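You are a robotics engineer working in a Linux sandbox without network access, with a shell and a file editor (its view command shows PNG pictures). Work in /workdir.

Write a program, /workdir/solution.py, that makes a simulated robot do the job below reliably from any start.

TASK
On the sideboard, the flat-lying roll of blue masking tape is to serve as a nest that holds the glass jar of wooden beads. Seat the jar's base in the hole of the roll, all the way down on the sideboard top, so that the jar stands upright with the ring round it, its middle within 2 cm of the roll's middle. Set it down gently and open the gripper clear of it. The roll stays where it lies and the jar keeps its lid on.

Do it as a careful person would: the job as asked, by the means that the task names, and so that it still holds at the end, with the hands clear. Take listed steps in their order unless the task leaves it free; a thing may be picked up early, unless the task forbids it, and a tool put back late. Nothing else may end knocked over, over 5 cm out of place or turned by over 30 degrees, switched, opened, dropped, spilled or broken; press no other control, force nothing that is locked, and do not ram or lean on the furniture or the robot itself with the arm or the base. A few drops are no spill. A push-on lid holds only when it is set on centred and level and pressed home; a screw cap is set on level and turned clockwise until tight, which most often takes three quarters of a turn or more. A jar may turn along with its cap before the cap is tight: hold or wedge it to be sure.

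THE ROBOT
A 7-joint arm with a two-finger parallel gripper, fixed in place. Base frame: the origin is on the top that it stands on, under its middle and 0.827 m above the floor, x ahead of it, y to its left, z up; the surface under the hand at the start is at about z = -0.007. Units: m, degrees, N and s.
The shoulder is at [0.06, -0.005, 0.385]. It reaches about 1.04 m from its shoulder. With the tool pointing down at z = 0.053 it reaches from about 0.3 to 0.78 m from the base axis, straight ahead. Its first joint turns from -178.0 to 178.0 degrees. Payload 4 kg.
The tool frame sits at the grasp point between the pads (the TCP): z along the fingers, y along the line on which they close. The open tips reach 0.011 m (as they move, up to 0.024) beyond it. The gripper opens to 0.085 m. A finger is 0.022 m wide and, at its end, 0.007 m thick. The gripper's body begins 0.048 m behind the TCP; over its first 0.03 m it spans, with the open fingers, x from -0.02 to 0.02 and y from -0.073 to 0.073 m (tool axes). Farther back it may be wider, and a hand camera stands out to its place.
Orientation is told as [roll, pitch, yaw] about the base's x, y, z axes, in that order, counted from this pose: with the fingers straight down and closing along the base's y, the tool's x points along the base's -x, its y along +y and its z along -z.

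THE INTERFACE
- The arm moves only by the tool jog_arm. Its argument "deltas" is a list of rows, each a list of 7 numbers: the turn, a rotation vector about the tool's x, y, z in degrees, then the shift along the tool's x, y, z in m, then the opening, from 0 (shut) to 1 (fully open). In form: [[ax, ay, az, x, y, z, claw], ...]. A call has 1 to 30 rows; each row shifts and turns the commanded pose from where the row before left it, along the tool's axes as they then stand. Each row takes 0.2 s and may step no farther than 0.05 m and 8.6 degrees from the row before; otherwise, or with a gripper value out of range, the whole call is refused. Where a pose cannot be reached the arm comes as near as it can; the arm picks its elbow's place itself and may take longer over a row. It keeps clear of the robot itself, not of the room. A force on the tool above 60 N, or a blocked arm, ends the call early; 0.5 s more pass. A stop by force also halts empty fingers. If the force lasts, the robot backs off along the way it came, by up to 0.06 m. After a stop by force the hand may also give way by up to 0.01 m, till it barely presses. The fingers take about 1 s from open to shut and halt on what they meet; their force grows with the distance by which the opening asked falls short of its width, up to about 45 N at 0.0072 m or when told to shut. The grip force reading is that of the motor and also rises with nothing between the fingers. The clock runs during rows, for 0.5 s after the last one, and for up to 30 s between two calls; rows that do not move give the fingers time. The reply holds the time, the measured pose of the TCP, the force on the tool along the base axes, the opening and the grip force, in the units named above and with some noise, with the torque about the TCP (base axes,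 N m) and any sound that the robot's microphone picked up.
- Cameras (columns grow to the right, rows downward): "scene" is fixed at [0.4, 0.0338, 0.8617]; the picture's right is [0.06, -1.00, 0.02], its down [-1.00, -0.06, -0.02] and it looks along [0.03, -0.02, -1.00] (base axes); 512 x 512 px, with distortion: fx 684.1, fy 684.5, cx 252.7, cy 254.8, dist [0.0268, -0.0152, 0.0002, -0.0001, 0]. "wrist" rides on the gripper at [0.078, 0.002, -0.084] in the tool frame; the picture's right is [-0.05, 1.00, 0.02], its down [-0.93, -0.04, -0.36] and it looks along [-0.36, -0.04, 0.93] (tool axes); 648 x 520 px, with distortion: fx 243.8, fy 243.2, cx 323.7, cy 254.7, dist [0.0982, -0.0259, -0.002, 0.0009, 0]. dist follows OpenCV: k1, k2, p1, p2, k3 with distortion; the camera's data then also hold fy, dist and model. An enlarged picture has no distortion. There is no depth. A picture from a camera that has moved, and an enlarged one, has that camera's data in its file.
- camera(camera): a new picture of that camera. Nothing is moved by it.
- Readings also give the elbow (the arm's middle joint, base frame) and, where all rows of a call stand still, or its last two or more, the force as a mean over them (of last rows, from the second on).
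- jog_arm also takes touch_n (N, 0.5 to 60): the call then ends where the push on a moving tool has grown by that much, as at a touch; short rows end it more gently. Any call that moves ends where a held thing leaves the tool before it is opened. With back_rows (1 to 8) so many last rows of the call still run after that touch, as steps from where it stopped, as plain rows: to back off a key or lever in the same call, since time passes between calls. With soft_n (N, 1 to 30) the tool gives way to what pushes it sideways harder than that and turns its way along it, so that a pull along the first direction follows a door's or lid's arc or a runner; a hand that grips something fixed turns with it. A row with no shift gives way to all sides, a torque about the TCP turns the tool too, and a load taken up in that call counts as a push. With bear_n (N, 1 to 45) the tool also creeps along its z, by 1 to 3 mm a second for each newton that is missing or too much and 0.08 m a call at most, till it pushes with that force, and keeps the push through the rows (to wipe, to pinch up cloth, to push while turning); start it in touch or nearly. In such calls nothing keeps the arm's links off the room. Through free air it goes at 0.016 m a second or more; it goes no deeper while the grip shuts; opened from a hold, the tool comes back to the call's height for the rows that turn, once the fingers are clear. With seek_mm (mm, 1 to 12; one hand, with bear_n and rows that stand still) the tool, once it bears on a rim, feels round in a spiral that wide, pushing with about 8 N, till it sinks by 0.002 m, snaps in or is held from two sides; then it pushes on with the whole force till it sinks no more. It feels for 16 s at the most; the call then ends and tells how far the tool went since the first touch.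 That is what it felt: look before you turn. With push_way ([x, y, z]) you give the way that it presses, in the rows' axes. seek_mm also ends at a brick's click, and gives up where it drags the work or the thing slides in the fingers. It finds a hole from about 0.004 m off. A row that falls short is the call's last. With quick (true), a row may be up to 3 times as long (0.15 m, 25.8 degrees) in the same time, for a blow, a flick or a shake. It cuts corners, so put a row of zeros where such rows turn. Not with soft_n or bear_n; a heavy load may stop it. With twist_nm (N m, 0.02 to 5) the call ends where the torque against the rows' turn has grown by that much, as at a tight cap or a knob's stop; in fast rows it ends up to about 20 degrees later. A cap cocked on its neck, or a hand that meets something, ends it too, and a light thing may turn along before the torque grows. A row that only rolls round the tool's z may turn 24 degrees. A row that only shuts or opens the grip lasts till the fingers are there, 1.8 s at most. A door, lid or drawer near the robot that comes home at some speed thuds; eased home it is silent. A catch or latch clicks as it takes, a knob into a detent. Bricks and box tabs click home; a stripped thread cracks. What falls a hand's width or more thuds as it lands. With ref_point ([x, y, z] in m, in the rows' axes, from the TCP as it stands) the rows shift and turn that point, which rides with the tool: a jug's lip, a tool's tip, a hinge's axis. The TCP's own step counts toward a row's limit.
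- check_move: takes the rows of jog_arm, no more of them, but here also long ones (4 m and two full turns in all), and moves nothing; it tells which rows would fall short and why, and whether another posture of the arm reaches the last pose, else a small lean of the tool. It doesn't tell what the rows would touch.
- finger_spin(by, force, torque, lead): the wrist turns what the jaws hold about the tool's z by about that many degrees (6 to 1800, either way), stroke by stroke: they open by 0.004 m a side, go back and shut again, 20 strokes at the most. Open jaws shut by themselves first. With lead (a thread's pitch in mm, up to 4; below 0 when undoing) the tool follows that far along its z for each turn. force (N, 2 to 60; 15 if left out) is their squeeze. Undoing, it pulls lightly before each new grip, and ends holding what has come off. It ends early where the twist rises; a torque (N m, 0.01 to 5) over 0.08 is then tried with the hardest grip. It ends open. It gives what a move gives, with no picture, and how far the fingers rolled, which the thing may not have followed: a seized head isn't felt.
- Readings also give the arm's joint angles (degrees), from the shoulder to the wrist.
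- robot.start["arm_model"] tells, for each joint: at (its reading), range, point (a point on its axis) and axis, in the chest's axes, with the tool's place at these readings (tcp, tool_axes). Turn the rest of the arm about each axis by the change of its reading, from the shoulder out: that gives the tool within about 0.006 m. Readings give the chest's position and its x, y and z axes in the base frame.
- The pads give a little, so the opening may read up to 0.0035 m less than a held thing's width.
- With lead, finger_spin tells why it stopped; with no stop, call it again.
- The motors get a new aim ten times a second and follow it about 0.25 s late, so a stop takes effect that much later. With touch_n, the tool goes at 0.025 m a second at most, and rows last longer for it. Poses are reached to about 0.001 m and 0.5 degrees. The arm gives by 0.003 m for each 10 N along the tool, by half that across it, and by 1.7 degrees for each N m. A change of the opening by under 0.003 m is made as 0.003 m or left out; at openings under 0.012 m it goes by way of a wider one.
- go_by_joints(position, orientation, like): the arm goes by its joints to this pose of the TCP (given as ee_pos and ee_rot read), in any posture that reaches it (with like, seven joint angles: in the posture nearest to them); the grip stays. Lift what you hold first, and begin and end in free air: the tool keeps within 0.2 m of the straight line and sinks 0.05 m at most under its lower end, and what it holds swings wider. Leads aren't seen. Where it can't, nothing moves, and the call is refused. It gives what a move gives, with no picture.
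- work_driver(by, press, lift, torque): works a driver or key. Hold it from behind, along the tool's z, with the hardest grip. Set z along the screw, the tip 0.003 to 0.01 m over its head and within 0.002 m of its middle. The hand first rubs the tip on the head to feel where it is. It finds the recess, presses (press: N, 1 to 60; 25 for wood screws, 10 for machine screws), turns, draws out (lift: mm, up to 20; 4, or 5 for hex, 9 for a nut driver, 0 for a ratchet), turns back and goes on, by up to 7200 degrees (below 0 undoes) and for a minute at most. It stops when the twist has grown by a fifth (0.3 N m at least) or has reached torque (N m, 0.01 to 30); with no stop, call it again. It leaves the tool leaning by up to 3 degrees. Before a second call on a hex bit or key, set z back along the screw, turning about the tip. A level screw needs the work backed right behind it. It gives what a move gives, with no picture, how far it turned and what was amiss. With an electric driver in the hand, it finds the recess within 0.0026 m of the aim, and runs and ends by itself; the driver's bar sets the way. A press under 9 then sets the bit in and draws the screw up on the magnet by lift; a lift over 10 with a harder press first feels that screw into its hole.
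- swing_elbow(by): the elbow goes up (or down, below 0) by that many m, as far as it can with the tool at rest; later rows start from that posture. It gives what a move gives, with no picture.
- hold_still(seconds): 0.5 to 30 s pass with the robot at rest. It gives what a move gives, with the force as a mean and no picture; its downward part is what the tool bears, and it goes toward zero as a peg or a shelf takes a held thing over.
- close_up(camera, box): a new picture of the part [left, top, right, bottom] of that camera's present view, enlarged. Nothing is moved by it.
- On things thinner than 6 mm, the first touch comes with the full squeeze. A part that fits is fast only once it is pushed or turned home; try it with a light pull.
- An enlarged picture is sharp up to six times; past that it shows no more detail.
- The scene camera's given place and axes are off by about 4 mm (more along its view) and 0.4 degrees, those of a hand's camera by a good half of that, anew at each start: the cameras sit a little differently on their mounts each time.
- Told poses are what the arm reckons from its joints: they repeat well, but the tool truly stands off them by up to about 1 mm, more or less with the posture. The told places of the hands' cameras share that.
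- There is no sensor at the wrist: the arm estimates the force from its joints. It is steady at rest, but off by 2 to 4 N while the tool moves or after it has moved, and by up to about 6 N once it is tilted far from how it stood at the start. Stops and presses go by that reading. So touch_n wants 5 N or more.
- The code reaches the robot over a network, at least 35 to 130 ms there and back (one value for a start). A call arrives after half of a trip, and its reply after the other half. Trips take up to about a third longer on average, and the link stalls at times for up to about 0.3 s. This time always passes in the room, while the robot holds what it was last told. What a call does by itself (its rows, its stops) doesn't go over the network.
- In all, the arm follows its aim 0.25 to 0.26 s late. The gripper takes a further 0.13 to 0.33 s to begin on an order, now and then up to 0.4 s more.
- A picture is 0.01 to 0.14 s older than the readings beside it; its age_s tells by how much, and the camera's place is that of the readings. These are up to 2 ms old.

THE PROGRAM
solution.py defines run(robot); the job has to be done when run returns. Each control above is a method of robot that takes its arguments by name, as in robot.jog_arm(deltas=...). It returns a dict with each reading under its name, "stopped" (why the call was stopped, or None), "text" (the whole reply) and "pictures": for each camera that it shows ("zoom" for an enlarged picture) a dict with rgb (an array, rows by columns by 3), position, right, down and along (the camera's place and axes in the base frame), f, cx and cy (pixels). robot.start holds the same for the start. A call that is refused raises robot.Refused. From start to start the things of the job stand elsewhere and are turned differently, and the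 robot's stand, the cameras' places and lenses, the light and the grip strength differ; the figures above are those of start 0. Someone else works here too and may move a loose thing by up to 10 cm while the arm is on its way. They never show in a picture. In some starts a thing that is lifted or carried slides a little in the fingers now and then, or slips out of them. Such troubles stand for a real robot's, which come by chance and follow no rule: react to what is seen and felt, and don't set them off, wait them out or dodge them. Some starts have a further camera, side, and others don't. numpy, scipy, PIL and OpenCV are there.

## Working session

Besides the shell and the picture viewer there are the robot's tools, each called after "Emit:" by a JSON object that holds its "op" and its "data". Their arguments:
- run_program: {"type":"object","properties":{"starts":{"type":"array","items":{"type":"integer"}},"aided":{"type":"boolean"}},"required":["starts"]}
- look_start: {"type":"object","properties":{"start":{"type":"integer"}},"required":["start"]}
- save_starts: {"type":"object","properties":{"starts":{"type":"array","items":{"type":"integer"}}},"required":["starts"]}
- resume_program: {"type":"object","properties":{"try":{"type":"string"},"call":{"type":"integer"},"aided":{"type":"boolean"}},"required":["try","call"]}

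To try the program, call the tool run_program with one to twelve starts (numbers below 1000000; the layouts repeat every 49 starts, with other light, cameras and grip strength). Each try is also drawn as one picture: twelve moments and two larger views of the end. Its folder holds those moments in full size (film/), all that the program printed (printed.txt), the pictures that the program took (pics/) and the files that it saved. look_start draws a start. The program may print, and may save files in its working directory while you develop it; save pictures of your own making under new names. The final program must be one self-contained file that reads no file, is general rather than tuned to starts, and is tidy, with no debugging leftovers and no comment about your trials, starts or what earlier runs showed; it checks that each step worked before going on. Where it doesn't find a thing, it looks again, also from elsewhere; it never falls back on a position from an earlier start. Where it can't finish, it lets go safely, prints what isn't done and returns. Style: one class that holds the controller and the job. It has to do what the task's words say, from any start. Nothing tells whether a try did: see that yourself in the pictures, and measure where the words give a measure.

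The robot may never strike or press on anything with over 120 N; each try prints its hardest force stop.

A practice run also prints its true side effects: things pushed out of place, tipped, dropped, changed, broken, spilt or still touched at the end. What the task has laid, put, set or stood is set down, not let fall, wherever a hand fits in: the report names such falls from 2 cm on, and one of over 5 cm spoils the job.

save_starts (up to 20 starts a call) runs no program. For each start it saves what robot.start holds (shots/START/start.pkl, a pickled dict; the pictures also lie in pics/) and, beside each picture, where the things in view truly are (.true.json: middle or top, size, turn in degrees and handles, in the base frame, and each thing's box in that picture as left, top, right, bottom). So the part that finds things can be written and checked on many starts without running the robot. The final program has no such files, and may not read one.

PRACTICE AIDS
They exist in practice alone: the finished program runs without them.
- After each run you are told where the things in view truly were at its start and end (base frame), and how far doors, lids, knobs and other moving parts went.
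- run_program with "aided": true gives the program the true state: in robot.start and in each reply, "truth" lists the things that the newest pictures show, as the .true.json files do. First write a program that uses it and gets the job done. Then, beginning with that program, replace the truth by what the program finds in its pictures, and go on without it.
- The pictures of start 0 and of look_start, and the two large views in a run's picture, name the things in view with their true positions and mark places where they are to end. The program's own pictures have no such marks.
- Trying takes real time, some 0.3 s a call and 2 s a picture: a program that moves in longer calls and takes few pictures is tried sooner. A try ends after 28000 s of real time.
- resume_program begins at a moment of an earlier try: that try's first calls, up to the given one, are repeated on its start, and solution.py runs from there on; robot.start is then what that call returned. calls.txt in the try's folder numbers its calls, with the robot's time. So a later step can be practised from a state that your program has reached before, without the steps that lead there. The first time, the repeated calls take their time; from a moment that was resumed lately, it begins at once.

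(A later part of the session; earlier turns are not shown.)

Emit:
{"op": "run_program", "data": {"starts": [35,36,37,38,39,40,41,42,43,44,45,46], "aided": false}}

```text
start 35: the program ran to its end; ended at 105 s after 76 calls; force stops 0; side effects: none; picture: runs/026_start35/film.png
truly, at the start (base frame, m): bead jar middle [0.348, 0.077, 0.055], turned 16.0 degrees; sideboard top top [0.163, -0.091, -0.001], turned -175.0 degrees; lid middle [0.348, 0.077, 0.113], turned 16.0 degrees; kitchen scale tare button middle [0.387, -0.058, 0.017], slid to -0.0 (shut 0.0, open 0.002); masking tape middle [0.633, 0.003, 0.011], turned -85.0 degrees; notions chest top right drawer middle [0.647, -0.139, 0.142], slid to 0.0 (shut 0.0, open 0.107); small bowl middle [0.432, -0.148, 0.039], turned -96.0 degrees
truly, at the end (base frame, m): bead jar middle [0.633, 0.005, 0.055], turned 2.0 degrees; sideboard top top [0.163, -0.091, -0.001], turned -175.0 degrees; lid middle [0.633, 0.005, 0.113], turned 2.0 degrees; notions chest top right drawer middle [0.647, -0.139, 0.142], slid to 0.0 (shut 0.0, open 0.107); notions chest top left drawer middle [0.765, -0.128, 0.142], slid to 0.0 (shut 0.0, open 0.107); notions chest middle right drawer middle [0.647, -0.139, 0.083], slid to 0.0 (shut 0.0, open 0.107); notions chest middle [0.706, -0.14, 0.09], turned -85.0 degrees; masking tape middle [0.633, 0.003, 0.011], turned -85.0 degrees; notions chest middle left drawer middle [0.765, -0.128, 0.083], slid to 0.0 (shut 0.0, open 0.107); notions chest bottom right drawer middle [0.647, -0.139, 0.025], slid to 0.0 (shut 0.0, open 0.107); notions chest bottom left drawer middle [0.765, -0.128, 0.025], slid to 0.0 (shut 0.0, open 0.107); small bowl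 middle [0.432, -0.148, 0.039], turned -96.0 degrees; kitchen scale tare button middle [0.387, -0.058, 0.017], slid to -0.0 (shut 0.0, open 0.002); kitchen scale middle [0.432, -0.146, 0.008], turned 174.0 degrees
truly, parts that move: kitchen scale tare button slides from 0 (shut) to 2 (open) mm: -0 at the start, -0 to -0 on the way, -0 at the end; notions chest top right drawer slides from 0 (shut) to 107 (open) mm: 0 at the start, 0 to 0 on the way, 0 at the end; notions chest top left drawer slides from 0 (shut) to 107 (open) mm: 0 at the start, 0 to 0 on the way, 0 at the end; notions chest middle right drawer slides from 0 (shut) to 107 (open) mm: 0 at the start, 0 to 0 on the way, 0 at the end; notions chest middle left drawer slides from 0 (shut) to 107 (open) mm: 0 at the start, 0 to 0 on the way, 0 at the end; notions chest bottom right drawer slides from 0 (shut) to 107 (open) mm: 0 at the start, 0 to 0 on the way, 0 at the end; notions chest bottom left drawer slides from 0 (shut) to 107 (open) mm: 0 at the start, 0 to 0 on the way, 0 at the end; top sideboard drawer slides from 0 (shut) to 300 (open) mm: 0 at the start, 0 to 0 on the way, 0 at the end
Done: the jar stands in the roll, 1 mm off its middle.

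start 36: the program ran to its end; ended at 102 s after 76 calls; force stops 0; side effects: none; picture: runs/026_start36/film.png
truly, at the start (base frame, m): bead jar middle [0.335, 0.102, 0.053], turned -133.0 degrees; sideboard top top [0.136, -0.048, -0.002], turned 179.0 degrees; notions chest top right drawer middle [0.606, -0.151, 0.139], slid to 0.0 (shut 0.0, open 0.106); masking tape middle [0.646, 0.03, 0.01], turned -91.0 degrees; notions chest top left drawer middle [0.722, -0.154, 0.139], slid to 0.0 (shut 0.0, open 0.106); notions chest middle right drawer middle [0.606, -0.151, 0.081], slid to 0.0 (shut 0.0, open 0.106); notions chest middle [0.664, -0.158, 0.088], turned -91.0 degrees; notions chest middle left drawer middle [0.722, -0.154, 0.081], slid to 0.0 (shut 0.0, open 0.106); lid middle [0.335, 0.102, 0.11], turned -133.0 degrees; notions chest bottom right drawer middle [0.606, -0.151, 0.023], slid to 0.0 (shut 0.0, open 0.106); notions chest bottom left drawer middle [0.722, -0.154, 0.023], slid to 0.0 (shut 0.0, open 0.106); small bowl middle [0.359, -0.098, 0.037], turned -85.0 degrees; kitchen scale middle [0.359, -0.096, 0.006], turned -175.0 degrees; kitchen scale tare button middle [0.299, -0.018, 0.016], slid to -0.0 (shut 0.0, open 0.002)
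truly, at the end (base frame, m): bead jar middle [0.646, 0.029, 0.053], turned -150.0 degrees; lid middle [0.646, 0.029, 0.11], turned -150.0 degrees; notions chest top right drawer middle [0.606, -0.151, 0.139], slid to 0.0 (shut 0.0, open 0.106); notions chest top left drawer middle [0.722, -0.154, 0.139], slid to 0.0 (shut 0.0, open 0.106); masking tape middle [0.646, 0.03, 0.01], turned -91.0 degrees; notions chest middle right drawer middle [0.606, -0.151, 0.081], slid to 0.0 (shut 0.0, open 0.106); notions chest middle [0.664, -0.158, 0.088], turned -91.0 degrees; notions chest middle left drawer middle [0.722, -0.154, 0.081], slid to 0.0 (shut 0.0, open 0.106); notions chest bottom right drawer middle [0.606, -0.151, 0.023], slid to 0.0 (shut 0.0, open 0.106); notions chest bottom left drawer middle [0.722, -0.154, 0.023], slid to 0.0 (shut 0.0, open 0.106); small bowl middle [0.359, -0.098, 0.037], turned -85.0 degrees; kitchen scale middle [0.359, -0.096, 0.006], turned -175.0 degrees
truly, parts that move: notions chest top right drawer slides from 0 (shut) to 106 (open) mm: 0 at the start, 0 to 0 on the way, 0 at the end; notions chest top left drawer slides from 0 (shut) to 106 (open) mm: 0 at the start, 0 to 0 on the way, 0 at the end; notions chest middle right drawer slides from 0 (shut) to 106 (open) mm: 0 at the start, 0 to 0 on the way, 0 at the end; notions chest middle left drawer slides from 0 (shut) to 106 (open) mm: 0 at the start, 0 to 0 on the way, 0 at the end; notions chest bottom right drawer slides from 0 (shut) to 106 (open) mm: 0 at the start, 0 to 0 on the way, 0 at the end; notions chest bottom left drawer slides from 0 (shut) to 106 (open) mm: 0 at the start, 0 to 0 on the way, 0 at the end; kitchen scale tare button slides from 0 (shut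) to 2 (open) mm: -0 at the start, -0 to -0 on the way, -0 at the end; top sideboard drawer slides from 0 (shut) to 297 (open) mm: 0 at the start, 0 to 0 on the way, 0 at the end
Done: the jar stands in the roll, 0 mm off its middle.

start 37: the program ran to its end; ended at 101 s after 76 calls; force stops 0; side effects: none; picture: runs/026_start37/film.png
truly, at the start (base frame, m): bead jar middle [0.33, 0.014, 0.048], turned 14.0 degrees; sideboard top top [0.153, -0.076, -0.006], turned 179.0 degrees; lid middle [0.33, 0.014, 0.105], turned 14.0 degrees; masking tape middle [0.593, 0.026, 0.006], turned -91.0 degrees
truly, at the end (base frame, m): bead jar middle [0.593, 0.025, 0.048], turned 14.0 degrees; sideboard top top [0.153, -0.076, -0.006], turned 179.0 degrees; lid middle [0.593, 0.025, 0.105], turned 14.0 degrees; notions chest top right drawer middle [0.577, -0.142, 0.133], slid to 0.0 (shut 0.0, open 0.104); notions chest top left drawer middle [0.69, -0.162, 0.133], slid to 0.0 (shut 0.0, open 0.104); masking tape middle [0.593, 0.026, 0.006], turned -91.0 degrees; notions chest middle right drawer middle [0.577, -0.142, 0.076], slid to 0.0 (shut 0.0, open 0.104); notions chest middle [0.633, -0.157, 0.083], turned -100.0 degrees; notions chest middle left drawer middle [0.69, -0.162, 0.076], slid to 0.0 (shut 0.0, open 0.104); notions chest bottom right drawer middle [0.577, -0.142, 0.019], slid to 0.0 (shut 0.0, open 0.104); notions chest bottom left drawer middle [0.69, -0.162, 0.019], slid to 0.0 (shut 0.0, open 0.104); kitchen scale tare button middle [0.346, -0.112, 0.012], slid to -0.0 (shut 0.0, open 0.002); small bowl middle [0.396, -0.197, 0.033], turned -91.0 degrees; kitchen scale middle [0.396, -0.195, 0.002], turned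 179.0 degrees
truly, parts that move: notions chest top right drawer slides from 0 (shut) to 104 (open) mm: 0 at the start, 0 to 0 on the way, 0 at the end; notions chest top left drawer slides from 0 (shut) to 104 (open) mm: 0 at the start, 0 to 0 on the way, 0 at the end; notions chest middle right drawer slides from 0 (shut) to 104 (open) mm: 0 at the start, 0 to 0 on the way, 0 at the end; notions chest middle left drawer slides from 0 (shut) to 104 (open) mm: 0 at the start, 0 to 0 on the way, 0 at the end; notions chest bottom right drawer slides from 0 (shut) to 104 (open) mm: 0 at the start, 0 to 0 on the way, 0 at the end; notions chest bottom left drawer slides from 0 (shut) to 104 (open) mm: 0 at the start, 0 to 0 on the way, 0 at the end; kitchen scale tare button slides from 0 (shut) to 2 (open) mm: -0 at the start, -0 to -0 on the way, -0 at the end; top sideboard drawer slides from 0 (shut) to 292 (open) mm: 0 at the start, 0 to 0 on the way, 0 at the end
Done: the jar stands in the roll, 1 mm off its middle.

start 38: the program ran to its end; ended at 104 s after 77 calls; force stops 0; side effects: none; picture: runs/026_start38/film.png
truly, at the start (base frame, m): bead jar middle [0.392, 0.084, 0.055], turned -7.0 degrees; sideboard top top [0.123, -0.047, -0.007], turned 175.0 degrees; lid middle [0.392, 0.084, 0.118], turned -7.0 degrees; kitchen scale tare button middle [0.381, -0.007, 0.014], slid to -0.0 (shut 0.0, open 0.002)
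truly, at the end (base frame, m): bead jar middle [0.691, 0.02, 0.055], turned -19.0 degrees; sideboard top top [0.123, -0.047, -0.007], turned 175.0 degrees; lid middle [0.691, 0.02, 0.118], turned -19.0 degrees; notions chest top right drawer middle [0.626, -0.156, 0.15], slid to 0.0 (shut 0.0, open 0.117); masking tape middle [0.692, 0.021, 0.007], turned -95.0 degrees; notions chest top left drawer middle [0.748, -0.199, 0.15], slid to 0.0 (shut 0.0, open 0.117); notions chest middle right drawer middle [0.626, -0.156, 0.086], slid to 0.0 (shut 0.0, open 0.117); notions chest middle [0.685, -0.184, 0.094], turned -109.0 degrees; notions chest middle left drawer middle [0.748, -0.199, 0.086], slid to 0.0 (shut 0.0, open 0.117); notions chest bottom right drawer middle [0.626, -0.156, 0.022], slid to 0.0 (shut 0.0, open 0.117); notions chest bottom left drawer middle [0.748, -0.199, 0.022], slid to 0.0 (shut 0.0, open 0.117); small bowl middle [0.415, -0.113, 0.037], turned -104.0 degrees; kitchen scale tare button middle [0.381, -0.007, 0.014], slid to -0.0 (shut 0.0, open 0.002); kitchen scale middle [0.416, -0.111, 0.003], turned 166.0 degrees
truly, parts that move: kitchen scale tare button slides from 0 (shut) to 2 (open) mm: -0 at the start, -0 to -0 on the way, -0 at the end; notions chest top right drawer slides from 0 (shut) to 117 (open) mm: 0 at the start, 0 to 0 on the way, 0 at the end; notions chest top left drawer slides from 0 (shut) to 117 (open) mm: 0 at the start, 0 to 0 on the way, 0 at the end; notions chest middle right drawer slides from 0 (shut) to 117 (open) mm: 0 at the start, 0 to 0 on the way, 0 at the end; notions chest middle left drawer slides from 0 (shut) to 117 (open) mm: 0 at the start, 0 to 0 on the way, 0 at the end; notions chest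 bottom right drawer slides from 0 (shut) to 117 (open) mm: 0 at the start, 0 to 0 on the way, 0 at the end; notions chest bottom left drawer slides from 0 (shut) to 117 (open) mm: 0 at the start, 0 to 0 on the way, 0 at the end; top sideboard drawer slides from 0 (shut) to 329 (open) mm: 0 at the start, 0 to 0 on the way, 0 at the end
Done: the jar stands in the roll, 1 mm off its middle.

start 39: the program ran to its end; ended at 101 s after 75 calls; force stops 0; side effects: none; picture: runs/026_start39/film.png
truly, at the start (base frame, m): bead jar middle [0.315, 0.059, 0.048], turned 81.0 degrees; notions chest top right drawer middle [0.598, -0.14, 0.133], slid to 0.0 (shut 0.0, open 0.105); notions chest middle right drawer middle [0.598, -0.14, 0.076], slid to 0.0 (shut 0.0, open 0.105); notions chest top left drawer middle [0.714, -0.136, 0.133], slid to 0.0 (shut 0.0, open 0.105); notions chest middle [0.656, -0.144, 0.083], turned -88.0 degrees; lid middle [0.315, 0.059, 0.105], turned 81.0 degrees; masking tape middle [0.638, 0.077, 0.005], turned -88.0 degrees; notions chest middle left drawer middle [0.714, -0.136, 0.076], slid to 0.0 (shut 0.0, open 0.105); notions chest bottom right drawer middle [0.598, -0.14, 0.018], slid to 0.0 (shut 0.0, open 0.105); small bowl middle [0.421, -0.133, 0.032], turned -85.0 degrees; kitchen scale tare button middle [0.362, -0.054, 0.011], slid to -0.0 (shut 0.0, open 0.002); kitchen scale middle [0.421, -0.131, 0.001], turned -175.0 degrees; notions chest bottom left drawer middle [0.714, -0.136, 0.018], slid to 0.0 (shut 0.0, open 0.105)
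truly, at the end (base frame, m): bead jar middle [0.638, 0.077, 0.048], turned 81.0 degrees; lid middle [0.638, 0.077, 0.105], turned 81.0 degrees; masking tape middle [0.638, 0.077, 0.005], turned -88.0 degrees; notions chest top right drawer middle [0.598, -0.14, 0.133], slid to 0.0 (shut 0.0, open 0.105); notions chest top left drawer middle [0.714, -0.136, 0.133], slid to 0.0 (shut 0.0, open 0.105); notions chest middle right drawer middle [0.598, -0.14, 0.076], slid to 0.0 (shut 0.0, open 0.105); notions chest middle [0.656, -0.144, 0.083], turned -88.0 degrees; notions chest middle left drawer middle [0.714, -0.136, 0.076], slid to 0.0 (shut 0.0, open 0.105); notions chest bottom right drawer middle [0.598, -0.14, 0.018], slid to 0.0 (shut 0.0, open 0.105); notions chest bottom left drawer middle [0.714, -0.136, 0.018], slid to 0.0 (shut 0.0, open 0.105); small bowl middle [0.421, -0.133, 0.032], turned -85.0 degrees; kitchen scale middle [0.421, -0.131, 0.001], turned -175.0 degrees
truly, parts that move: notions chest top right drawer slides from 0 (shut) to 105 (open) mm: 0 at the start, 0 to 0 on the way, 0 at the end; notions chest middle right drawer slides from 0 (shut) to 105 (open) mm: 0 at the start, 0 to 0 on the way, 0 at the end; notions chest top left drawer slides from 0 (shut) to 105 (open) mm: 0 at the start, 0 to 0 on the way, 0 at the end; notions chest middle left drawer slides from 0 (shut) to 105 (open) mm: 0 at the start, 0 to 0 on the way, 0 at the end; notions chest bottom right drawer slides from 0 (shut) to 105 (open) mm: 0 at the start, 0 to 0 on the way, 0 at the end; kitchen scale tare button slides from 0 (shut) to 2 (open) mm: -0 at the start, -0 to -0 on the way, -0 at the end; notions chest bottom left drawer slides from 0 (shut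) to 105 (open) mm: 0 at the start, 0 to 0 on the way, 0 at the end; top sideboard drawer slides from 0 (shut) to 295 (open) mm: 0 at the start, 0 to 0 on the way, 0 at the end
Done: the jar stands in the roll, 1 mm off its middle.

start 40: the program ran to its end; ended at 118 s after 92 calls; force stops 0; side effects: none; picture: runs/026_start40/film.png
truly, at the start (base frame, m): bead jar middle [0.298, 0.055, 0.056], turned -11.0 degrees; sideboard top top [0.105, -0.079, -0.005], turned -175.0 degrees; lid middle [0.298, 0.055, 0.118], turned -11.0 degrees; masking tape middle [0.622, 0.137, 0.009], turned -85.0 degrees
truly, at the end (base frame, m): bead jar middle [0.622, 0.137, 0.056], turned -1.0 degrees; sideboard top top [0.105, -0.079, -0.005], turned -175.0 degrees; lid middle [0.622, 0.137, 0.118], turned -1.0 degrees; masking tape middle [0.622, 0.137, 0.009], turned -85.0 degrees; notions chest top right drawer middle [0.625, -0.128, 0.149], slid to 0.0 (shut 0.0, open 0.115); notions chest top left drawer middle [0.752, -0.116, 0.149], slid to 0.0 (shut 0.0, open 0.115); notions chest middle right drawer middle [0.625, -0.128, 0.086], slid to 0.0 (shut 0.0, open 0.115); notions chest middle [0.689, -0.129, 0.094], turned -85.0 degrees; notions chest middle left drawer middle [0.752, -0.116, 0.086], slid to 0.0 (shut 0.0, open 0.115); notions chest bottom right drawer middle [0.625, -0.128, 0.023], slid to 0.0 (shut 0.0, open 0.115); notions chest bottom left drawer middle [0.752, -0.116, 0.023], slid to 0.0 (shut 0.0, open 0.115)
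truly, parts that move: notions chest top right drawer slides from 0 (shut) to 115 (open) mm: 0 at the start, 0 to 0 on the way, 0 at the end; notions chest top left drawer slides from 0 (shut) to 115 (open) mm: 0 at the start, 0 to 0 on the way, 0 at the end; notions chest middle right drawer slides from 0 (shut) to 115 (open) mm: 0 at the start, 0 to 0 on the way, 0 at the end; notions chest middle left drawer slides from 0 (shut) to 115 (open) mm: 0 at the start, 0 to 0 on the way, 0 at the end; notions chest bottom right drawer slides from 0 (shut) to 115 (open) mm: 0 at the start, 0 to 0 on the way, 0 at the end; notions chest bottom left drawer slides from 0 (shut) to 115 (open) mm: 0 at the start, 0 to 0 on the way, 0 at the end; kitchen scale tare button slides from 0 (shut) to 2 (open) mm: -0 at the start, -0 to -0 on the way, -0 at the end; top sideboard drawer slides from 0 (shut) to 323 (open) mm: 0 at the start, 0 to 0 on the way, 0 at the end
Done: the jar stands in the roll, 1 mm off its middle.

start 41: the program ran to its end; ended at 164 s after 124 calls; force stops 0; side effects: none; picture: runs/026_start41/film.png
truly, at the start (base frame, m): bead jar middle [0.384, 0.047, 0.052], turned -98.0 degrees; masking tape middle [0.648, 0.028, 0.006], turned -89.0 degrees; notions chest top right drawer middle [0.628, -0.151, 0.145], slid to 0.0 (shut 0.0, open 0.114); notions chest middle right drawer middle [0.628, -0.151, 0.083], slid to 0.0 (shut 0.0, open 0.114); notions chest middle [0.691, -0.156, 0.09], turned -89.0 degrees; notions chest bottom right drawer middle [0.628, -0.151, 0.02], slid to 0.0 (shut 0.0, open 0.114); notions chest top left drawer middle [0.754, -0.149, 0.145], slid to 0.0 (shut 0.0, open 0.114); notions chest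 middle left drawer middle [0.754, -0.149, 0.083], slid to 0.0 (shut 0.0, open 0.114); notions chest bottom left drawer middle [0.754, -0.149, 0.02], slid to 0.0 (shut 0.0, open 0.114); lid middle [0.384, 0.047, 0.114], turned -98.0 degrees; small bowl middle [0.418, -0.132, 0.035], turned -80.0 degrees; kitchen scale middle [0.418, -0.13, 0.002], turned -170.0 degrees; kitchen scale tare button middle [0.346, -0.052, 0.012], slid to -0.0 (shut 0.0, open 0.002)
truly, at the end (base frame, m): bead jar middle [0.648, 0.027, 0.052], turned -93.0 degrees; sideboard top top [0.119, -0.061, -0.007], turned -179.0 degrees; lid middle [0.648, 0.027, 0.114], turned -93.0 degrees; notions chest top right drawer middle [0.628, -0.151, 0.145], slid to 0.0 (shut 0.0, open 0.114); notions chest top left drawer middle [0.754, -0.149, 0.145], slid to 0.0 (shut 0.0, open 0.114); masking tape middle [0.648, 0.028, 0.006], turned -89.0 degrees; notions chest middle right drawer middle [0.628, -0.151, 0.083], slid to 0.0 (shut 0.0, open 0.114); notions chest middle [0.691, -0.156, 0.09], turned -89.0 degrees; notions chest middle left drawer middle [0.754, -0.149, 0.083], slid to 0.0 (shut 0.0, open 0.114); notions chest bottom right drawer middle [0.628, -0.151, 0.02], slid to 0.0 (shut 0.0, open 0.114); notions chest bottom left drawer middle [0.754, -0.149, 0.02], slid to 0.0 (shut 0.0, open 0.114); small bowl middle [0.418, -0.132, 0.035], turned -80.0 degrees; kitchen scale middle [0.418, -0.13, 0.002], turned -170.0 degrees; kitchen scale tare button middle [0.346, -0.052, 0.012], slid to -0.0 (shut 0.0, open 0.002)
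truly, parts that move: notions chest top right drawer slides from 0 (shut) to 114 (open) mm: 0 at the start, 0 to 0 on the way, 0 at the end; notions chest middle right drawer slides from 0 (shut) to 114 (open) mm: 0 at the start, 0 to 0 on the way, 0 at the end; notions chest bottom right drawer slides from 0 (shut) to 114 (open) mm: 0 at the start, 0 to 0 on the way, 0 at the end; notions chest top left drawer slides from 0 (shut) to 114 (open) mm: 0 at the start, 0 to 0 on the way, 0 at the end; notions chest middle left drawer slides from 0 (shut) to 114 (open) mm: 0 at the start, 0 to 0 on the way, 0 at the end; notions chest bottom left drawer slides from 0 (shut) to 114 (open) mm: 0 at the start, 0 to 0 on the way, 0 at the end; kitchen scale tare button slides from 0 (shut) to 2 (open) mm: -0 at the start, -0 to -0 on the way, -0 at the end; top sideboard drawer slides from 0 (shut) to 320 (open) mm: 0 at the start, 0 to 0 on the way, 0 at the end
Setback: the jar has slipped in the fingers.
Done: the jar stands in the roll, 1 mm off its middle.

start 42: the program ran to its end; ended at 193 s after 146 calls; force stops 0; side effects: none; picture: runs/026_start42/film.png
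truly, at the start (base frame, m): bead jar middle [0.292, 0.14, 0.047], turned -95.0 degrees; notions chest top right drawer middle [0.588, -0.11, 0.132], slid to 0.0 (shut 0.0, open 0.106); notions chest middle right drawer middle [0.588, -0.11, 0.075], slid to 0.0 (shut 0.0, open 0.106); notions chest top left drawer middle [0.704, -0.107, 0.132], slid to 0.0 (shut 0.0, open 0.106); notions chest middle [0.646, -0.114, 0.082], turned -89.0 degrees; notions chest bottom right drawer middle [0.588, -0.11, 0.017], slid to 0.0 (shut 0.0, open 0.106); notions chest middle left drawer middle [0.704, -0.107, 0.075], slid to 0.0 (shut 0.0, open 0.106); small bowl middle [0.384, -0.099, 0.031], turned -79.0 degrees; notions chest bottom left drawer middle [0.704, -0.107, 0.017], slid to 0.0 (shut 0.0, open 0.106); kitchen scale middle [0.384, -0.098, 0.0], turned -169.0 degrees; lid middle [0.292, 0.14, 0.104], turned -95.0 degrees; masking tape middle [0.719, 0.139, 0.004], turned -89.0 degrees
truly, at the end (base frame, m): bead jar middle [0.718, 0.139, 0.047], turned -79.0 degrees; sideboard top top [0.116, -0.031, -0.008], turned -179.0 degrees; lid middle [0.718, 0.139, 0.104], turned -79.0 degrees; masking tape middle [0.719, 0.139, 0.004], turned -89.0 degrees; notions chest top left drawer middle [0.704, -0.107, 0.132], slid to 0.0 (shut 0.0, open 0.106); notions chest top right drawer middle [0.588, -0.11, 0.132], slid to 0.0 (shut 0.0, open 0.106); notions chest middle left drawer middle [0.704, -0.107, 0.075], slid to 0.0 (shut 0.0, open 0.106); notions chest middle [0.646, -0.114, 0.082], turned -89.0 degrees; notions chest middle right drawer middle [0.588, -0.11, 0.075], slid to 0.0 (shut 0.0, open 0.106); notions chest bottom left drawer middle [0.704, -0.107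, 0.017], slid to 0.0 (shut 0.0, open 0.106); notions chest bottom right drawer middle [0.588, -0.11, 0.017], slid to 0.0 (shut 0.0, open 0.106)
truly, parts that move: notions chest top right drawer slides from 0 (shut) to 106 (open) mm: 0 at the start, 0 to 0 on the way, 0 at the end; notions chest middle right drawer slides from 0 (shut) to 106 (open) mm: 0 at the start, 0 to 0 on the way, 0 at the end; notions chest top left drawer slides from 0 (shut) to 106 (open) mm: 0 at the start, 0 to 0 on the way, 0 at the end; notions chest bottom right drawer slides from 0 (shut) to 106 (open) mm: 0 at the start, 0 to 0 on the way, 0 at the end; notions chest middle left drawer slides from 0 (shut) to 106 (open) mm: 0 at the start, 0 to 0 on the way, 0 at the end; notions chest bottom left drawer slides from 0 (shut) to 106 (open) mm: 0 at the start, 0 to 0 on the way, 0 at the end; kitchen scale tare button slides from 0 (shut) to 2 (open) mm: -0 at the start, -0 to -0 on the way, -0 at the end; top sideboard drawer slides from 0 (shut) to 296 (open) mm: 0 at the start, 0 to 0 on the way, 0 at the end
Setback: the jar has slipped in the fingers.
Done: the jar stands in the roll, 0 mm off its middle.

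start 43: the program ran to its end; ended at 96 s after 72 calls; force stops 0; side effects: none; picture: runs/026_start43/film.png
truly, at the start (base frame, m): bead jar middle [0.359, 0.13, 0.051], turned -144.0 degrees; sideboard top top [0.152, -0.034, -0.008], turned -177.0 degrees; lid middle [0.359, 0.13, 0.112], turned -144.0 degrees; notions chest top right drawer middle [0.625, -0.097, 0.142], slid to 0.0 (shut 0.0, open 0.113); notions chest middle right drawer middle [0.625, -0.097, 0.081], slid to 0.0 (shut 0.0, open 0.113); small bowl middle [0.414, -0.082, 0.034], turned -97.0 degrees; kitchen scale tare button middle [0.369, 0.014, 0.011], slid to -0.0 (shut 0.0, open 0.002); masking tape middle [0.591, 0.072, 0.005], turned -87.0 degrees; kitchen scale middle [0.415, -0.08, 0.001], turned 173.0 degrees; notions chest middle [0.687, -0.1, 0.088], turned -86.0 degrees; notions chest top left drawer middle [0.749, -0.09, 0.142], slid to 0.0 (shut 0.0, open 0.113); notions chest bottom right drawer middle [0.625, -0.097, 0.019], slid to 0.0 (shut 0.0, open 0.113); notions chest middle left drawer middle [0.749, -0.09, 0.081], slid to 0.0 (shut 0.0, open 0.113); notions chest bottom left drawer middle [0.749, -0.09, 0.019], slid to 0.0 (shut 0.0, open 0.113)
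truly, at the end (base frame, m): bead jar middle [0.592, 0.074, 0.051], turned -160.0 degrees; sideboard top top [0.152, -0.034, -0.008], turned -177.0 degrees; lid middle [0.592, 0.074, 0.112], turned -160.0 degrees; notions chest top right drawer middle [0.625, -0.097, 0.142], slid to 0.0 (shut 0.0, open 0.113); masking tape middle [0.591, 0.072, 0.005], turned -87.0 degrees; notions chest top left drawer middle [0.749, -0.09, 0.142], slid to 0.0 (shut 0.0, open 0.113); notions chest middle right drawer middle [0.625, -0.097, 0.081], slid to 0.0 (shut 0.0, open 0.113); notions chest middle [0.687, -0.1, 0.088], turned -86.0 degrees; notions chest middle left drawer middle [0.749, -0.09, 0.081], slid to 0.0 (shut 0.0, open 0.113); notions chest bottom right drawer middle [0.625, -0.097, 0.019], slid to 0.0 (shut 0.0, open 0.113); small bowl middle [0.414, -0.082, 0.034], turned -97.0 degrees; kitchen scale tare button middle [0.369, 0.014, 0.011], slid to -0.0 (shut 0.0, open 0.002); notions chest bottom left drawer middle [0.749, -0.09, 0.019], slid to 0.0 (shut 0.0, open 0.113); kitchen scale middle [0.415, -0.08, 0.001], turned 173.0 degrees
truly, parts that move: notions chest top right drawer slides from 0 (shut) to 113 (open) mm: 0 at the start, 0 to 0 on the way, 0 at the end; notions chest middle right drawer slides from 0 (shut) to 113 (open) mm: 0 at the start, 0 to 0 on the way, 0 at the end; kitchen scale tare button slides from 0 (shut) to 2 (open) mm: -0 at the start, -0 to -0 on the way, -0 at the end; notions chest top left drawer slides from 0 (shut) to 113 (open) mm: 0 at the start, 0 to 0 on the way, 0 at the end; notions chest bottom right drawer slides from 0 (shut) to 113 (open) mm: 0 at the start, 0 to 0 on the way, 0 at the end; notions chest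 middle left drawer slides from 0 (shut) to 113 (open) mm: 0 at the start, 0 to 0 on the way, 0 at the end; notions chest bottom left drawer slides from 0 (shut) to 113 (open) mm: 0 at the start, 0 to 0 on the way, 0 at the end; top sideboard drawer slides from 0 (shut) to 316 (open) mm: 0 at the start, 0 to 0 on the way, 0 at the end
Done: the jar stands in the roll, 1 mm off its middle.

start 44: the program ran to its end; ended at 101 s after 77 calls; force stops 0; side effects: none; picture: runs/026_start44/film.png
truly, at the start (base frame, m): bead jar middle [0.386, 0.114, 0.055], turned 4.0 degrees; sideboard top top [0.126, -0.047, -0.005], turned 176.0 degrees; lid middle [0.386, 0.114, 0.118], turned 4.0 degrees; masking tape middle [0.614, 0.023, 0.008], turned -94.0 degrees; kitchen scale tare button middle [0.328, -0.033, 0.015], slid to -0.0 (shut 0.0, open 0.002); small bowl middle [0.411, -0.104, 0.038], turned -73.0 degrees; kitchen scale middle [0.411, -0.102, 0.004], turned -163.0 degrees
truly, at the end (base frame, m): bead jar middle [0.615, 0.024, 0.055], turned -16.0 degrees; sideboard top top [0.126, -0.047, -0.005], turned 176.0 degrees; lid middle [0.615, 0.024, 0.118], turned -16.0 degrees; notions chest top right drawer middle [0.636, -0.172, 0.149], slid to 0.0 (shut 0.0, open 0.116); masking tape middle [0.614, 0.023, 0.008], turned -94.0 degrees; notions chest middle right drawer middle [0.636, -0.172, 0.086], slid to 0.0 (shut 0.0, open 0.116); notions chest top left drawer middle [0.762, -0.189, 0.149], slid to 0.0 (shut 0.0, open 0.116); notions chest middle [0.698, -0.187, 0.094], turned -98.0 degrees; notions chest bottom right drawer middle [0.636, -0.172, 0.023], slid to 0.0 (shut 0.0, open 0.116); notions chest middle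 left drawer middle [0.762, -0.189, 0.086], slid to 0.0 (shut 0.0, open 0.116); small bowl middle [0.411, -0.104, 0.038], turned -73.0 degrees; kitchen scale middle [0.411, -0.102, 0.004], turned -163.0 degrees; notions chest bottom left drawer middle [0.762, -0.189, 0.023], slid to 0.0 (shut 0.0, open 0.116); kitchen scale tare button middle [0.328, -0.033, 0.015], slid to -0.0 (shut 0.0, open 0.002)
truly, parts that move: kitchen scale tare button slides from 0 (shut) to 2 (open) mm: -0 at the start, -0 to -0 on the way, -0 at the end; notions chest top right drawer slides from 0 (shut) to 116 (open) mm: 0 at the start, 0 to 0 on the way, 0 at the end; notions chest middle right drawer slides from 0 (shut) to 116 (open) mm: 0 at the start, 0 to 0 on the way, 0 at the end; notions chest top left drawer slides from 0 (shut) to 116 (open) mm: 0 at the start, 0 to 0 on the way, 0 at the end; notions chest bottom right drawer slides from 0 (shut) to 116 (open) mm: 0 at the start, 0 to 0 on the way, 0 at the end; notions chest middle left drawer slides from 0 (shut) to 116 (open) mm: 0 at the start, 0 to 0 on the way, 0 at the end; notions chest bottom left drawer slides from 0 (shut) to 116 (open) mm: 0 at the start, 0 to 0 on the way, 0 at the end; top sideboard drawer slides from 0 (shut) to 325 (open) mm: 0 at the start, 0 to 0 on the way, 0 at the end
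Done: the jar stands in the roll, 2 mm off its middle.

start 45: the program ran to its end; ended at 104 s after 79 calls; force stops 0; side effects: none; picture: runs/026_start45/film.png
truly, at the start (base frame, m): bead jar middle [0.322, 0.137, 0.045], turned 125.0 degrees; sideboard top top [0.097, -0.016, -0.008], turned -178.0 degrees; lid middle [0.322, 0.137, 0.1], turned 125.0 degrees; notions chest top right drawer middle [0.545, -0.039, 0.127], slid to 0.0 (shut 0.0, open 0.102); notions chest middle right drawer middle [0.545, -0.039, 0.072], slid to 0.0 (shut 0.0, open 0.102); masking tape middle [0.671, 0.15, 0.003], turned -88.0 degrees; notions chest top left drawer middle [0.657, -0.037, 0.127], slid to 0.0 (shut 0.0, open 0.102); kitchen scale tare button middle [0.295, 0.038, 0.009], slid to -0.0 (shut 0.0, open 0.002); notions chest middle [0.601, -0.044, 0.079], turned -89.0 degrees; small bowl middle [0.357, -0.036, 0.03], turned -82.0 degrees; notions chest bottom right drawer middle [0.545, -0.039, 0.016], slid to 0.0 (shut 0.0, open 0.102); notions chest middle left drawer middle [0.657, -0.037, 0.072], slid to 0.0 (shut 0.0, open 0.102); kitchen scale middle [0.357, -0.034, 0.0], turned -172.0 degrees; notions chest bottom left drawer middle [0.657, -0.037, 0.016], slid to 0.0 (shut 0.0, open 0.102)
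truly, at the end (base frame, m): bead jar middle [0.672, 0.151, 0.045], turned 123.0 degrees; sideboard top top [0.097, -0.016, -0.008], turned -178.0 degrees; lid middle [0.672, 0.151, 0.1], turned 123.0 degrees; notions chest top left drawer middle [0.657, -0.037, 0.127], slid to 0.0 (shut 0.0, open 0.102); masking tape middle [0.671, 0.15, 0.003], turned -88.0 degrees; notions chest top right drawer middle [0.545, -0.039, 0.127], slid to 0.0 (shut 0.0, open 0.102); notions chest middle left drawer middle [0.657, -0.037, 0.072], slid to 0.0 (shut 0.0, open 0.102); notions chest middle [0.601, -0.044, 0.079], turned -89.0 degrees; notions chest middle right drawer middle [0.545, -0.039, 0.072], slid to 0.0 (shut 0.0, open 0.102); notions chest bottom left drawer middle [0.657, -0.037, 0.016], slid to 0.0 (shut 0.0, open 0.102); notions chest bottom right drawer middle [0.545, -0.039, 0.016], slid to 0.0 (shut 0.0, open 0.102)
truly, parts that move: notions chest top right drawer slides from 0 (shut) to 102 (open) mm: 0 at the start, 0 to 0 on the way, 0 at the end; notions chest middle right drawer slides from 0 (shut) to 102 (open) mm: 0 at the start, 0 to 0 on the way, 0 at the end; notions chest top left drawer slides from 0 (shut) to 102 (open) mm: 0 at the start, 0 to 0 on the way, 0 at the end; kitchen scale tare button slides from 0 (shut) to 2 (open) mm: -0 at the start, -0 to -0 on the way, -0 at the end; notions chest bottom right drawer slides from 0 (shut) to 102 (open) mm: 0 at the start, 0 to 0 on the way, 0 at the end; notions chest middle left drawer slides from 0 (shut) to 102 (open) mm: 0 at the start, 0 to 0 on the way, 0 at the end; notions chest bottom left drawer slides from 0 (shut) to 102 (open) mm: 0 at the start, 0 to 0 on the way, 0 at the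 end; top sideboard drawer slides from 0 (shut) to 285 (open) mm: 0 at the start, 0 to 0 on the way, 0 at the end
Done: the jar stands in the roll, 1 mm off its middle.

start 46: the program ran to its end; ended at 109 s after 77 calls; force stops 0; side effects: none; picture: runs/026_start46/film.png
truly, at the start (base frame, m): bead jar middle [0.318, 0.078, 0.054], turned -99.0 degrees; sideboard top top [0.102, -0.104, -0.007], turned 178.0 degrees; small bowl middle [0.392, -0.22, 0.037], turned -95.0 degrees; kitchen scale middle [0.392, -0.218, 0.002], turned 175.0 degrees; kitchen scale tare button middle [0.342, -0.12, 0.013], slid to -0.0 (shut 0.0, open 0.002); notions chest top right drawer middle [0.611, -0.212, 0.15], slid to 0.0 (shut 0.0, open 0.118); lid middle [0.318, 0.078, 0.118], turned -99.0 degrees; notions chest middle right drawer middle [0.611, -0.212, 0.086], slid to 0.0 (shut 0.0, open 0.118); woven sample cloth middle [0.091, -0.083, -0.007], its own corners [[0.23, 0.074, -0.006], [-0.029, 0.085, -0.006], [-0.045, -0.237, -0.006], [0.214, -0.249, -0.006]], 100% lying open; notions chest bottom right drawer middle [0.611, -0.212, 0.021], slid to 0.0 (shut 0.0, open 0.118); notions chest middle [0.676, -0.212, 0.094], turned -84.0 degrees
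truly, at the end (base frame, m): bead jar middle [0.565, -0.009, 0.054], turned -111.0 degrees; sideboard top top [0.102, -0.104, -0.007], turned 178.0 degrees; lid middle [0.565, -0.009, 0.118], turned -111.0 degrees; notions chest top right drawer middle [0.611, -0.212, 0.15], slid to 0.0 (shut 0.0, open 0.118); masking tape middle [0.564, -0.009, 0.006], turned -92.0 degrees; notions chest top left drawer middle [0.74, -0.199, 0.15], slid to 0.0 (shut 0.0, open 0.118); notions chest middle right drawer middle [0.611, -0.212, 0.086], slid to 0.0 (shut 0.0, open 0.118); notions chest middle [0.676, -0.212, 0.094], turned -84.0 degrees; notions chest middle left drawer middle [0.74, -0.199, 0.086], slid to 0.0 (shut 0.0, open 0.118); notions chest bottom right drawer middle [0.611, -0.212, 0.021], slid to 0.0 (shut 0.0, open 0.118); kitchen scale tare button middle [0.342, -0.12, 0.013], slid to -0.0 (shut 0.0, open 0.002); small bowl middle [0.392, -0.22, 0.037], turned -95.0 degrees; notions chest bottom left drawer middle [0.74, -0.199, 0.021], slid to 0.0 (shut 0.0, open 0.118); kitchen scale middle [0.392, -0.218, 0.002], turned 175.0 degrees
truly, parts that move: kitchen scale tare button slides from 0 (shut) to 2 (open) mm: -0 at the start, -0 to -0 on the way, -0 at the end; notions chest top right drawer slides from 0 (shut) to 118 (open) mm: 0 at the start, 0 to 0 on the way, 0 at the end; notions chest middle right drawer slides from 0 (shut) to 118 (open) mm: 0 at the start, 0 to 0 on the way, 0 at the end; notions chest bottom right drawer slides from 0 (shut) to 118 (open) mm: 0 at the start, 0 to 0 on the way, 0 at the end; notions chest top left drawer slides from 0 (shut) to 118 (open) mm: 0 at the start, 0 to 0 on the way, 0 at the end; notions chest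 middle left drawer slides from 0 (shut) to 118 (open) mm: 0 at the start, 0 to 0 on the way, 0 at the end; notions chest bottom left drawer slides from 0 (shut) to 118 (open) mm: 0 at the start, 0 to 0 on the way, 0 at the end; top sideboard drawer slides from 0 (shut) to 331 (open) mm: 0 at the start, 0 to 0 on the way, 0 at the end
Done: the jar stands in the roll, 1 mm off its middle.
```

Emit:
{"op": "run_program", "data": {"starts": [47,48], "aided": false}}

```text
start 47: the program ran to its end; ended at 114 s after 77 calls; force stops 0; side effects: none; picture: runs/027_start47/film.png
truly, at the start (base frame, m): bead jar middle [0.39, 0.082, 0.048], turned -24.0 degrees; sideboard top top [0.159, -0.059, -0.005], turned -174.0 degrees; notions chest top right drawer middle [0.616, -0.094, 0.13], slid to 0.0 (shut 0.0, open 0.101); notions chest middle right drawer middle [0.616, -0.094, 0.075], slid to 0.0 (shut 0.0, open 0.101); notions chest middle [0.672, -0.094, 0.081], turned -84.0 degrees; small bowl middle [0.455, -0.101, 0.033], turned -84.0 degrees; notions chest top left drawer middle [0.727, -0.082, 0.13], slid to 0.0 (shut 0.0, open 0.101); notions chest bottom right drawer middle [0.616, -0.094, 0.019], slid to 0.0 (shut 0.0, open 0.101); kitchen scale middle [0.455, -0.1, 0.003], turned -174.0 degrees; notions chest middle left drawer middle [0.727, -0.082, 0.075], slid to 0.0 (shut 0.0, open 0.101); lid middle [0.39, 0.082, 0.103], turned -24.0 degrees; kitchen scale tare button middle [0.396, -0.027, 0.012], slid to -0.0 (shut 0.0, open 0.002); notions chest bottom left drawer middle [0.727, -0.082, 0.019], slid to 0.0 (shut 0.0, open 0.101); masking tape middle [0.73, 0.123, 0.006], turned -84.0 degrees
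truly, at the end (base frame, m): bead jar middle [0.729, 0.122, 0.048], turned -28.0 degrees; sideboard top top [0.159, -0.059, -0.005], turned -174.0 degrees; lid middle [0.729, 0.122, 0.103], turned -28.0 degrees; notions chest top left drawer middle [0.727, -0.082, 0.13], slid to 0.0 (shut 0.0, open 0.101); notions chest top right drawer middle [0.616, -0.094, 0.13], slid to 0.0 (shut 0.0, open 0.101); masking tape middle [0.73, 0.123, 0.006], turned -84.0 degrees; notions chest middle left drawer middle [0.727, -0.082, 0.075], slid to 0.0 (shut 0.0, open 0.101); notions chest middle [0.672, -0.094, 0.081], turned -84.0 degrees; notions chest middle right drawer middle [0.616, -0.094, 0.075], slid to 0.0 (shut 0.0, open 0.101); notions chest bottom left drawer middle [0.727, -0.082, 0.019], slid to 0.0 (shut 0.0, open 0.101); notions chest bottom right drawer middle [0.616, -0.094, 0.019], slid to 0.0 (shut 0.0, open 0.101); small bowl middle [0.455, -0.101, 0.033], turned -84.0 degrees; kitchen scale tare button middle [0.396, -0.027, 0.012], slid to -0.0 (shut 0.0, open 0.002); kitchen scale middle [0.455, -0.1, 0.003], turned -174.0 degrees
truly, parts that move: notions chest top right drawer slides from 0 (shut) to 101 (open) mm: 0 at the start, 0 to 0 on the way, 0 at the end; notions chest middle right drawer slides from 0 (shut) to 101 (open) mm: 0 at the start, 0 to 0 on the way, 0 at the end; notions chest top left drawer slides from 0 (shut) to 101 (open) mm: 0 at the start, 0 to 0 on the way, 0 at the end; notions chest bottom right drawer slides from 0 (shut) to 101 (open) mm: 0 at the start, 0 to 0 on the way, 0 at the end; notions chest middle left drawer slides from 0 (shut) to 101 (open) mm: 0 at the start, 0 to 0 on the way, 0 at the end; kitchen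 scale tare button slides from 0 (shut) to 2 (open) mm: -0 at the start, -0 to -0 on the way, -0 at the end; notions chest bottom left drawer slides from 0 (shut) to 101 (open) mm: 0 at the start, 0 to 0 on the way, 0 at the end; top sideboard drawer slides from 0 (shut) to 283 (open) mm: 0 at the start, 0 to 0 on the way, 0 at the end
Done: the jar stands in the roll, 1 mm off its middle.

start 48: the program ran to its end; ended at 97 s after 74 calls; force stops 0; side effects: none; picture: runs/027_start48/film.png
truly, at the start (base frame, m): bead jar middle [0.421, 0.154, 0.057], turned -88.0 degrees; sideboard top top [0.092, -0.043, -0.003], turned -179.0 degrees; lid middle [0.421, 0.154, 0.12], turned -88.0 degrees; kitchen scale tare button middle [0.361, 0.056, 0.017], slid to -0.0 (shut 0.0, open 0.002); small bowl middle [0.421, -0.036, 0.04], turned -89.0 degrees; masking tape middle [0.603, 0.148, 0.01], turned -89.0 degrees; kitchen scale middle [0.421, -0.033, 0.006], turned -179.0 degrees; notions chest top right drawer middle [0.61, -0.13, 0.151], slid to 0.0 (shut 0.0, open 0.116); woven sample cloth middle [0.081, -0.023, -0.003], its own corners [[0.207, 0.139, -0.002], [-0.048, 0.134, -0.002], [-0.043, -0.183, -0.002], [0.211, -0.178, -0.002]], 100% lying open; notions chest middle right drawer middle [0.61, -0.13, 0.088], slid to 0.0 (shut 0.0, open 0.116)
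truly, at the end (base frame, m): bead jar middle [0.603, 0.149, 0.057], turned -96.0 degrees; sideboard top top [0.092, -0.043, -0.003], turned -179.0 degrees; lid middle [0.603, 0.149, 0.12], turned -96.0 degrees; masking tape middle [0.603, 0.148, 0.01], turned -89.0 degrees; notions chest top right drawer middle [0.61, -0.13, 0.151], slid to 0.0 (shut 0.0, open 0.116); notions chest top left drawer middle [0.738, -0.127, 0.151], slid to 0.0 (shut 0.0, open 0.116); notions chest middle right drawer middle [0.61, -0.13, 0.088], slid to 0.0 (shut 0.0, open 0.116); small bowl middle [0.421, -0.036, 0.04], turned -89.0 degrees; kitchen scale tare button middle [0.361, 0.056, 0.017], slid to -0.0 (shut 0.0, open 0.002); notions chest middle [0.674, -0.135, 0.096], turned -89.0 degrees; kitchen scale middle [0.421, -0.033, 0.006], turned -179.0 degrees; notions chest middle left drawer middle [0.738, -0.127, 0.088], slid to 0.0 (shut 0.0, open 0.116); notions chest bottom right drawer middle [0.61, -0.13, 0.025], slid to 0.0 (shut 0.0, open 0.116); notions chest bottom left drawer middle [0.738, -0.127, 0.025], slid to 0.0 (shut 0.0, open 0.116)
truly, parts that move: kitchen scale tare button slides from 0 (shut) to 2 (open) mm: -0 at the start, -0 to -0 on the way, -0 at the end; notions chest top right drawer slides from 0 (shut) to 116 (open) mm: 0 at the start, 0 to 0 on the way, 0 at the end; notions chest middle right drawer slides from 0 (shut) to 116 (open) mm: 0 at the start, 0 to 0 on the way, 0 at the end; notions chest top left drawer slides from 0 (shut) to 116 (open) mm: 0 at the start, 0 to 0 on the way, 0 at the end; notions chest middle left drawer slides from 0 (shut) to 116 (open) mm: 0 at the start, 0 to 0 on the way, 0 at the end; notions chest bottom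 right drawer slides from 0 (shut) to 116 (open) mm: 0 at the start, 0 to 0 on the way, 0 at the end; notions chest bottom left drawer slides from 0 (shut) to 116 (open) mm: 0 at the start, 0 to 0 on the way, 0 at the end; top sideboard drawer slides from 0 (shut) to 325 (open) mm: 0 at the start, 0 to 0 on the way, 0 at the end
Done: the jar stands in the roll, 0 mm off its middle.
```

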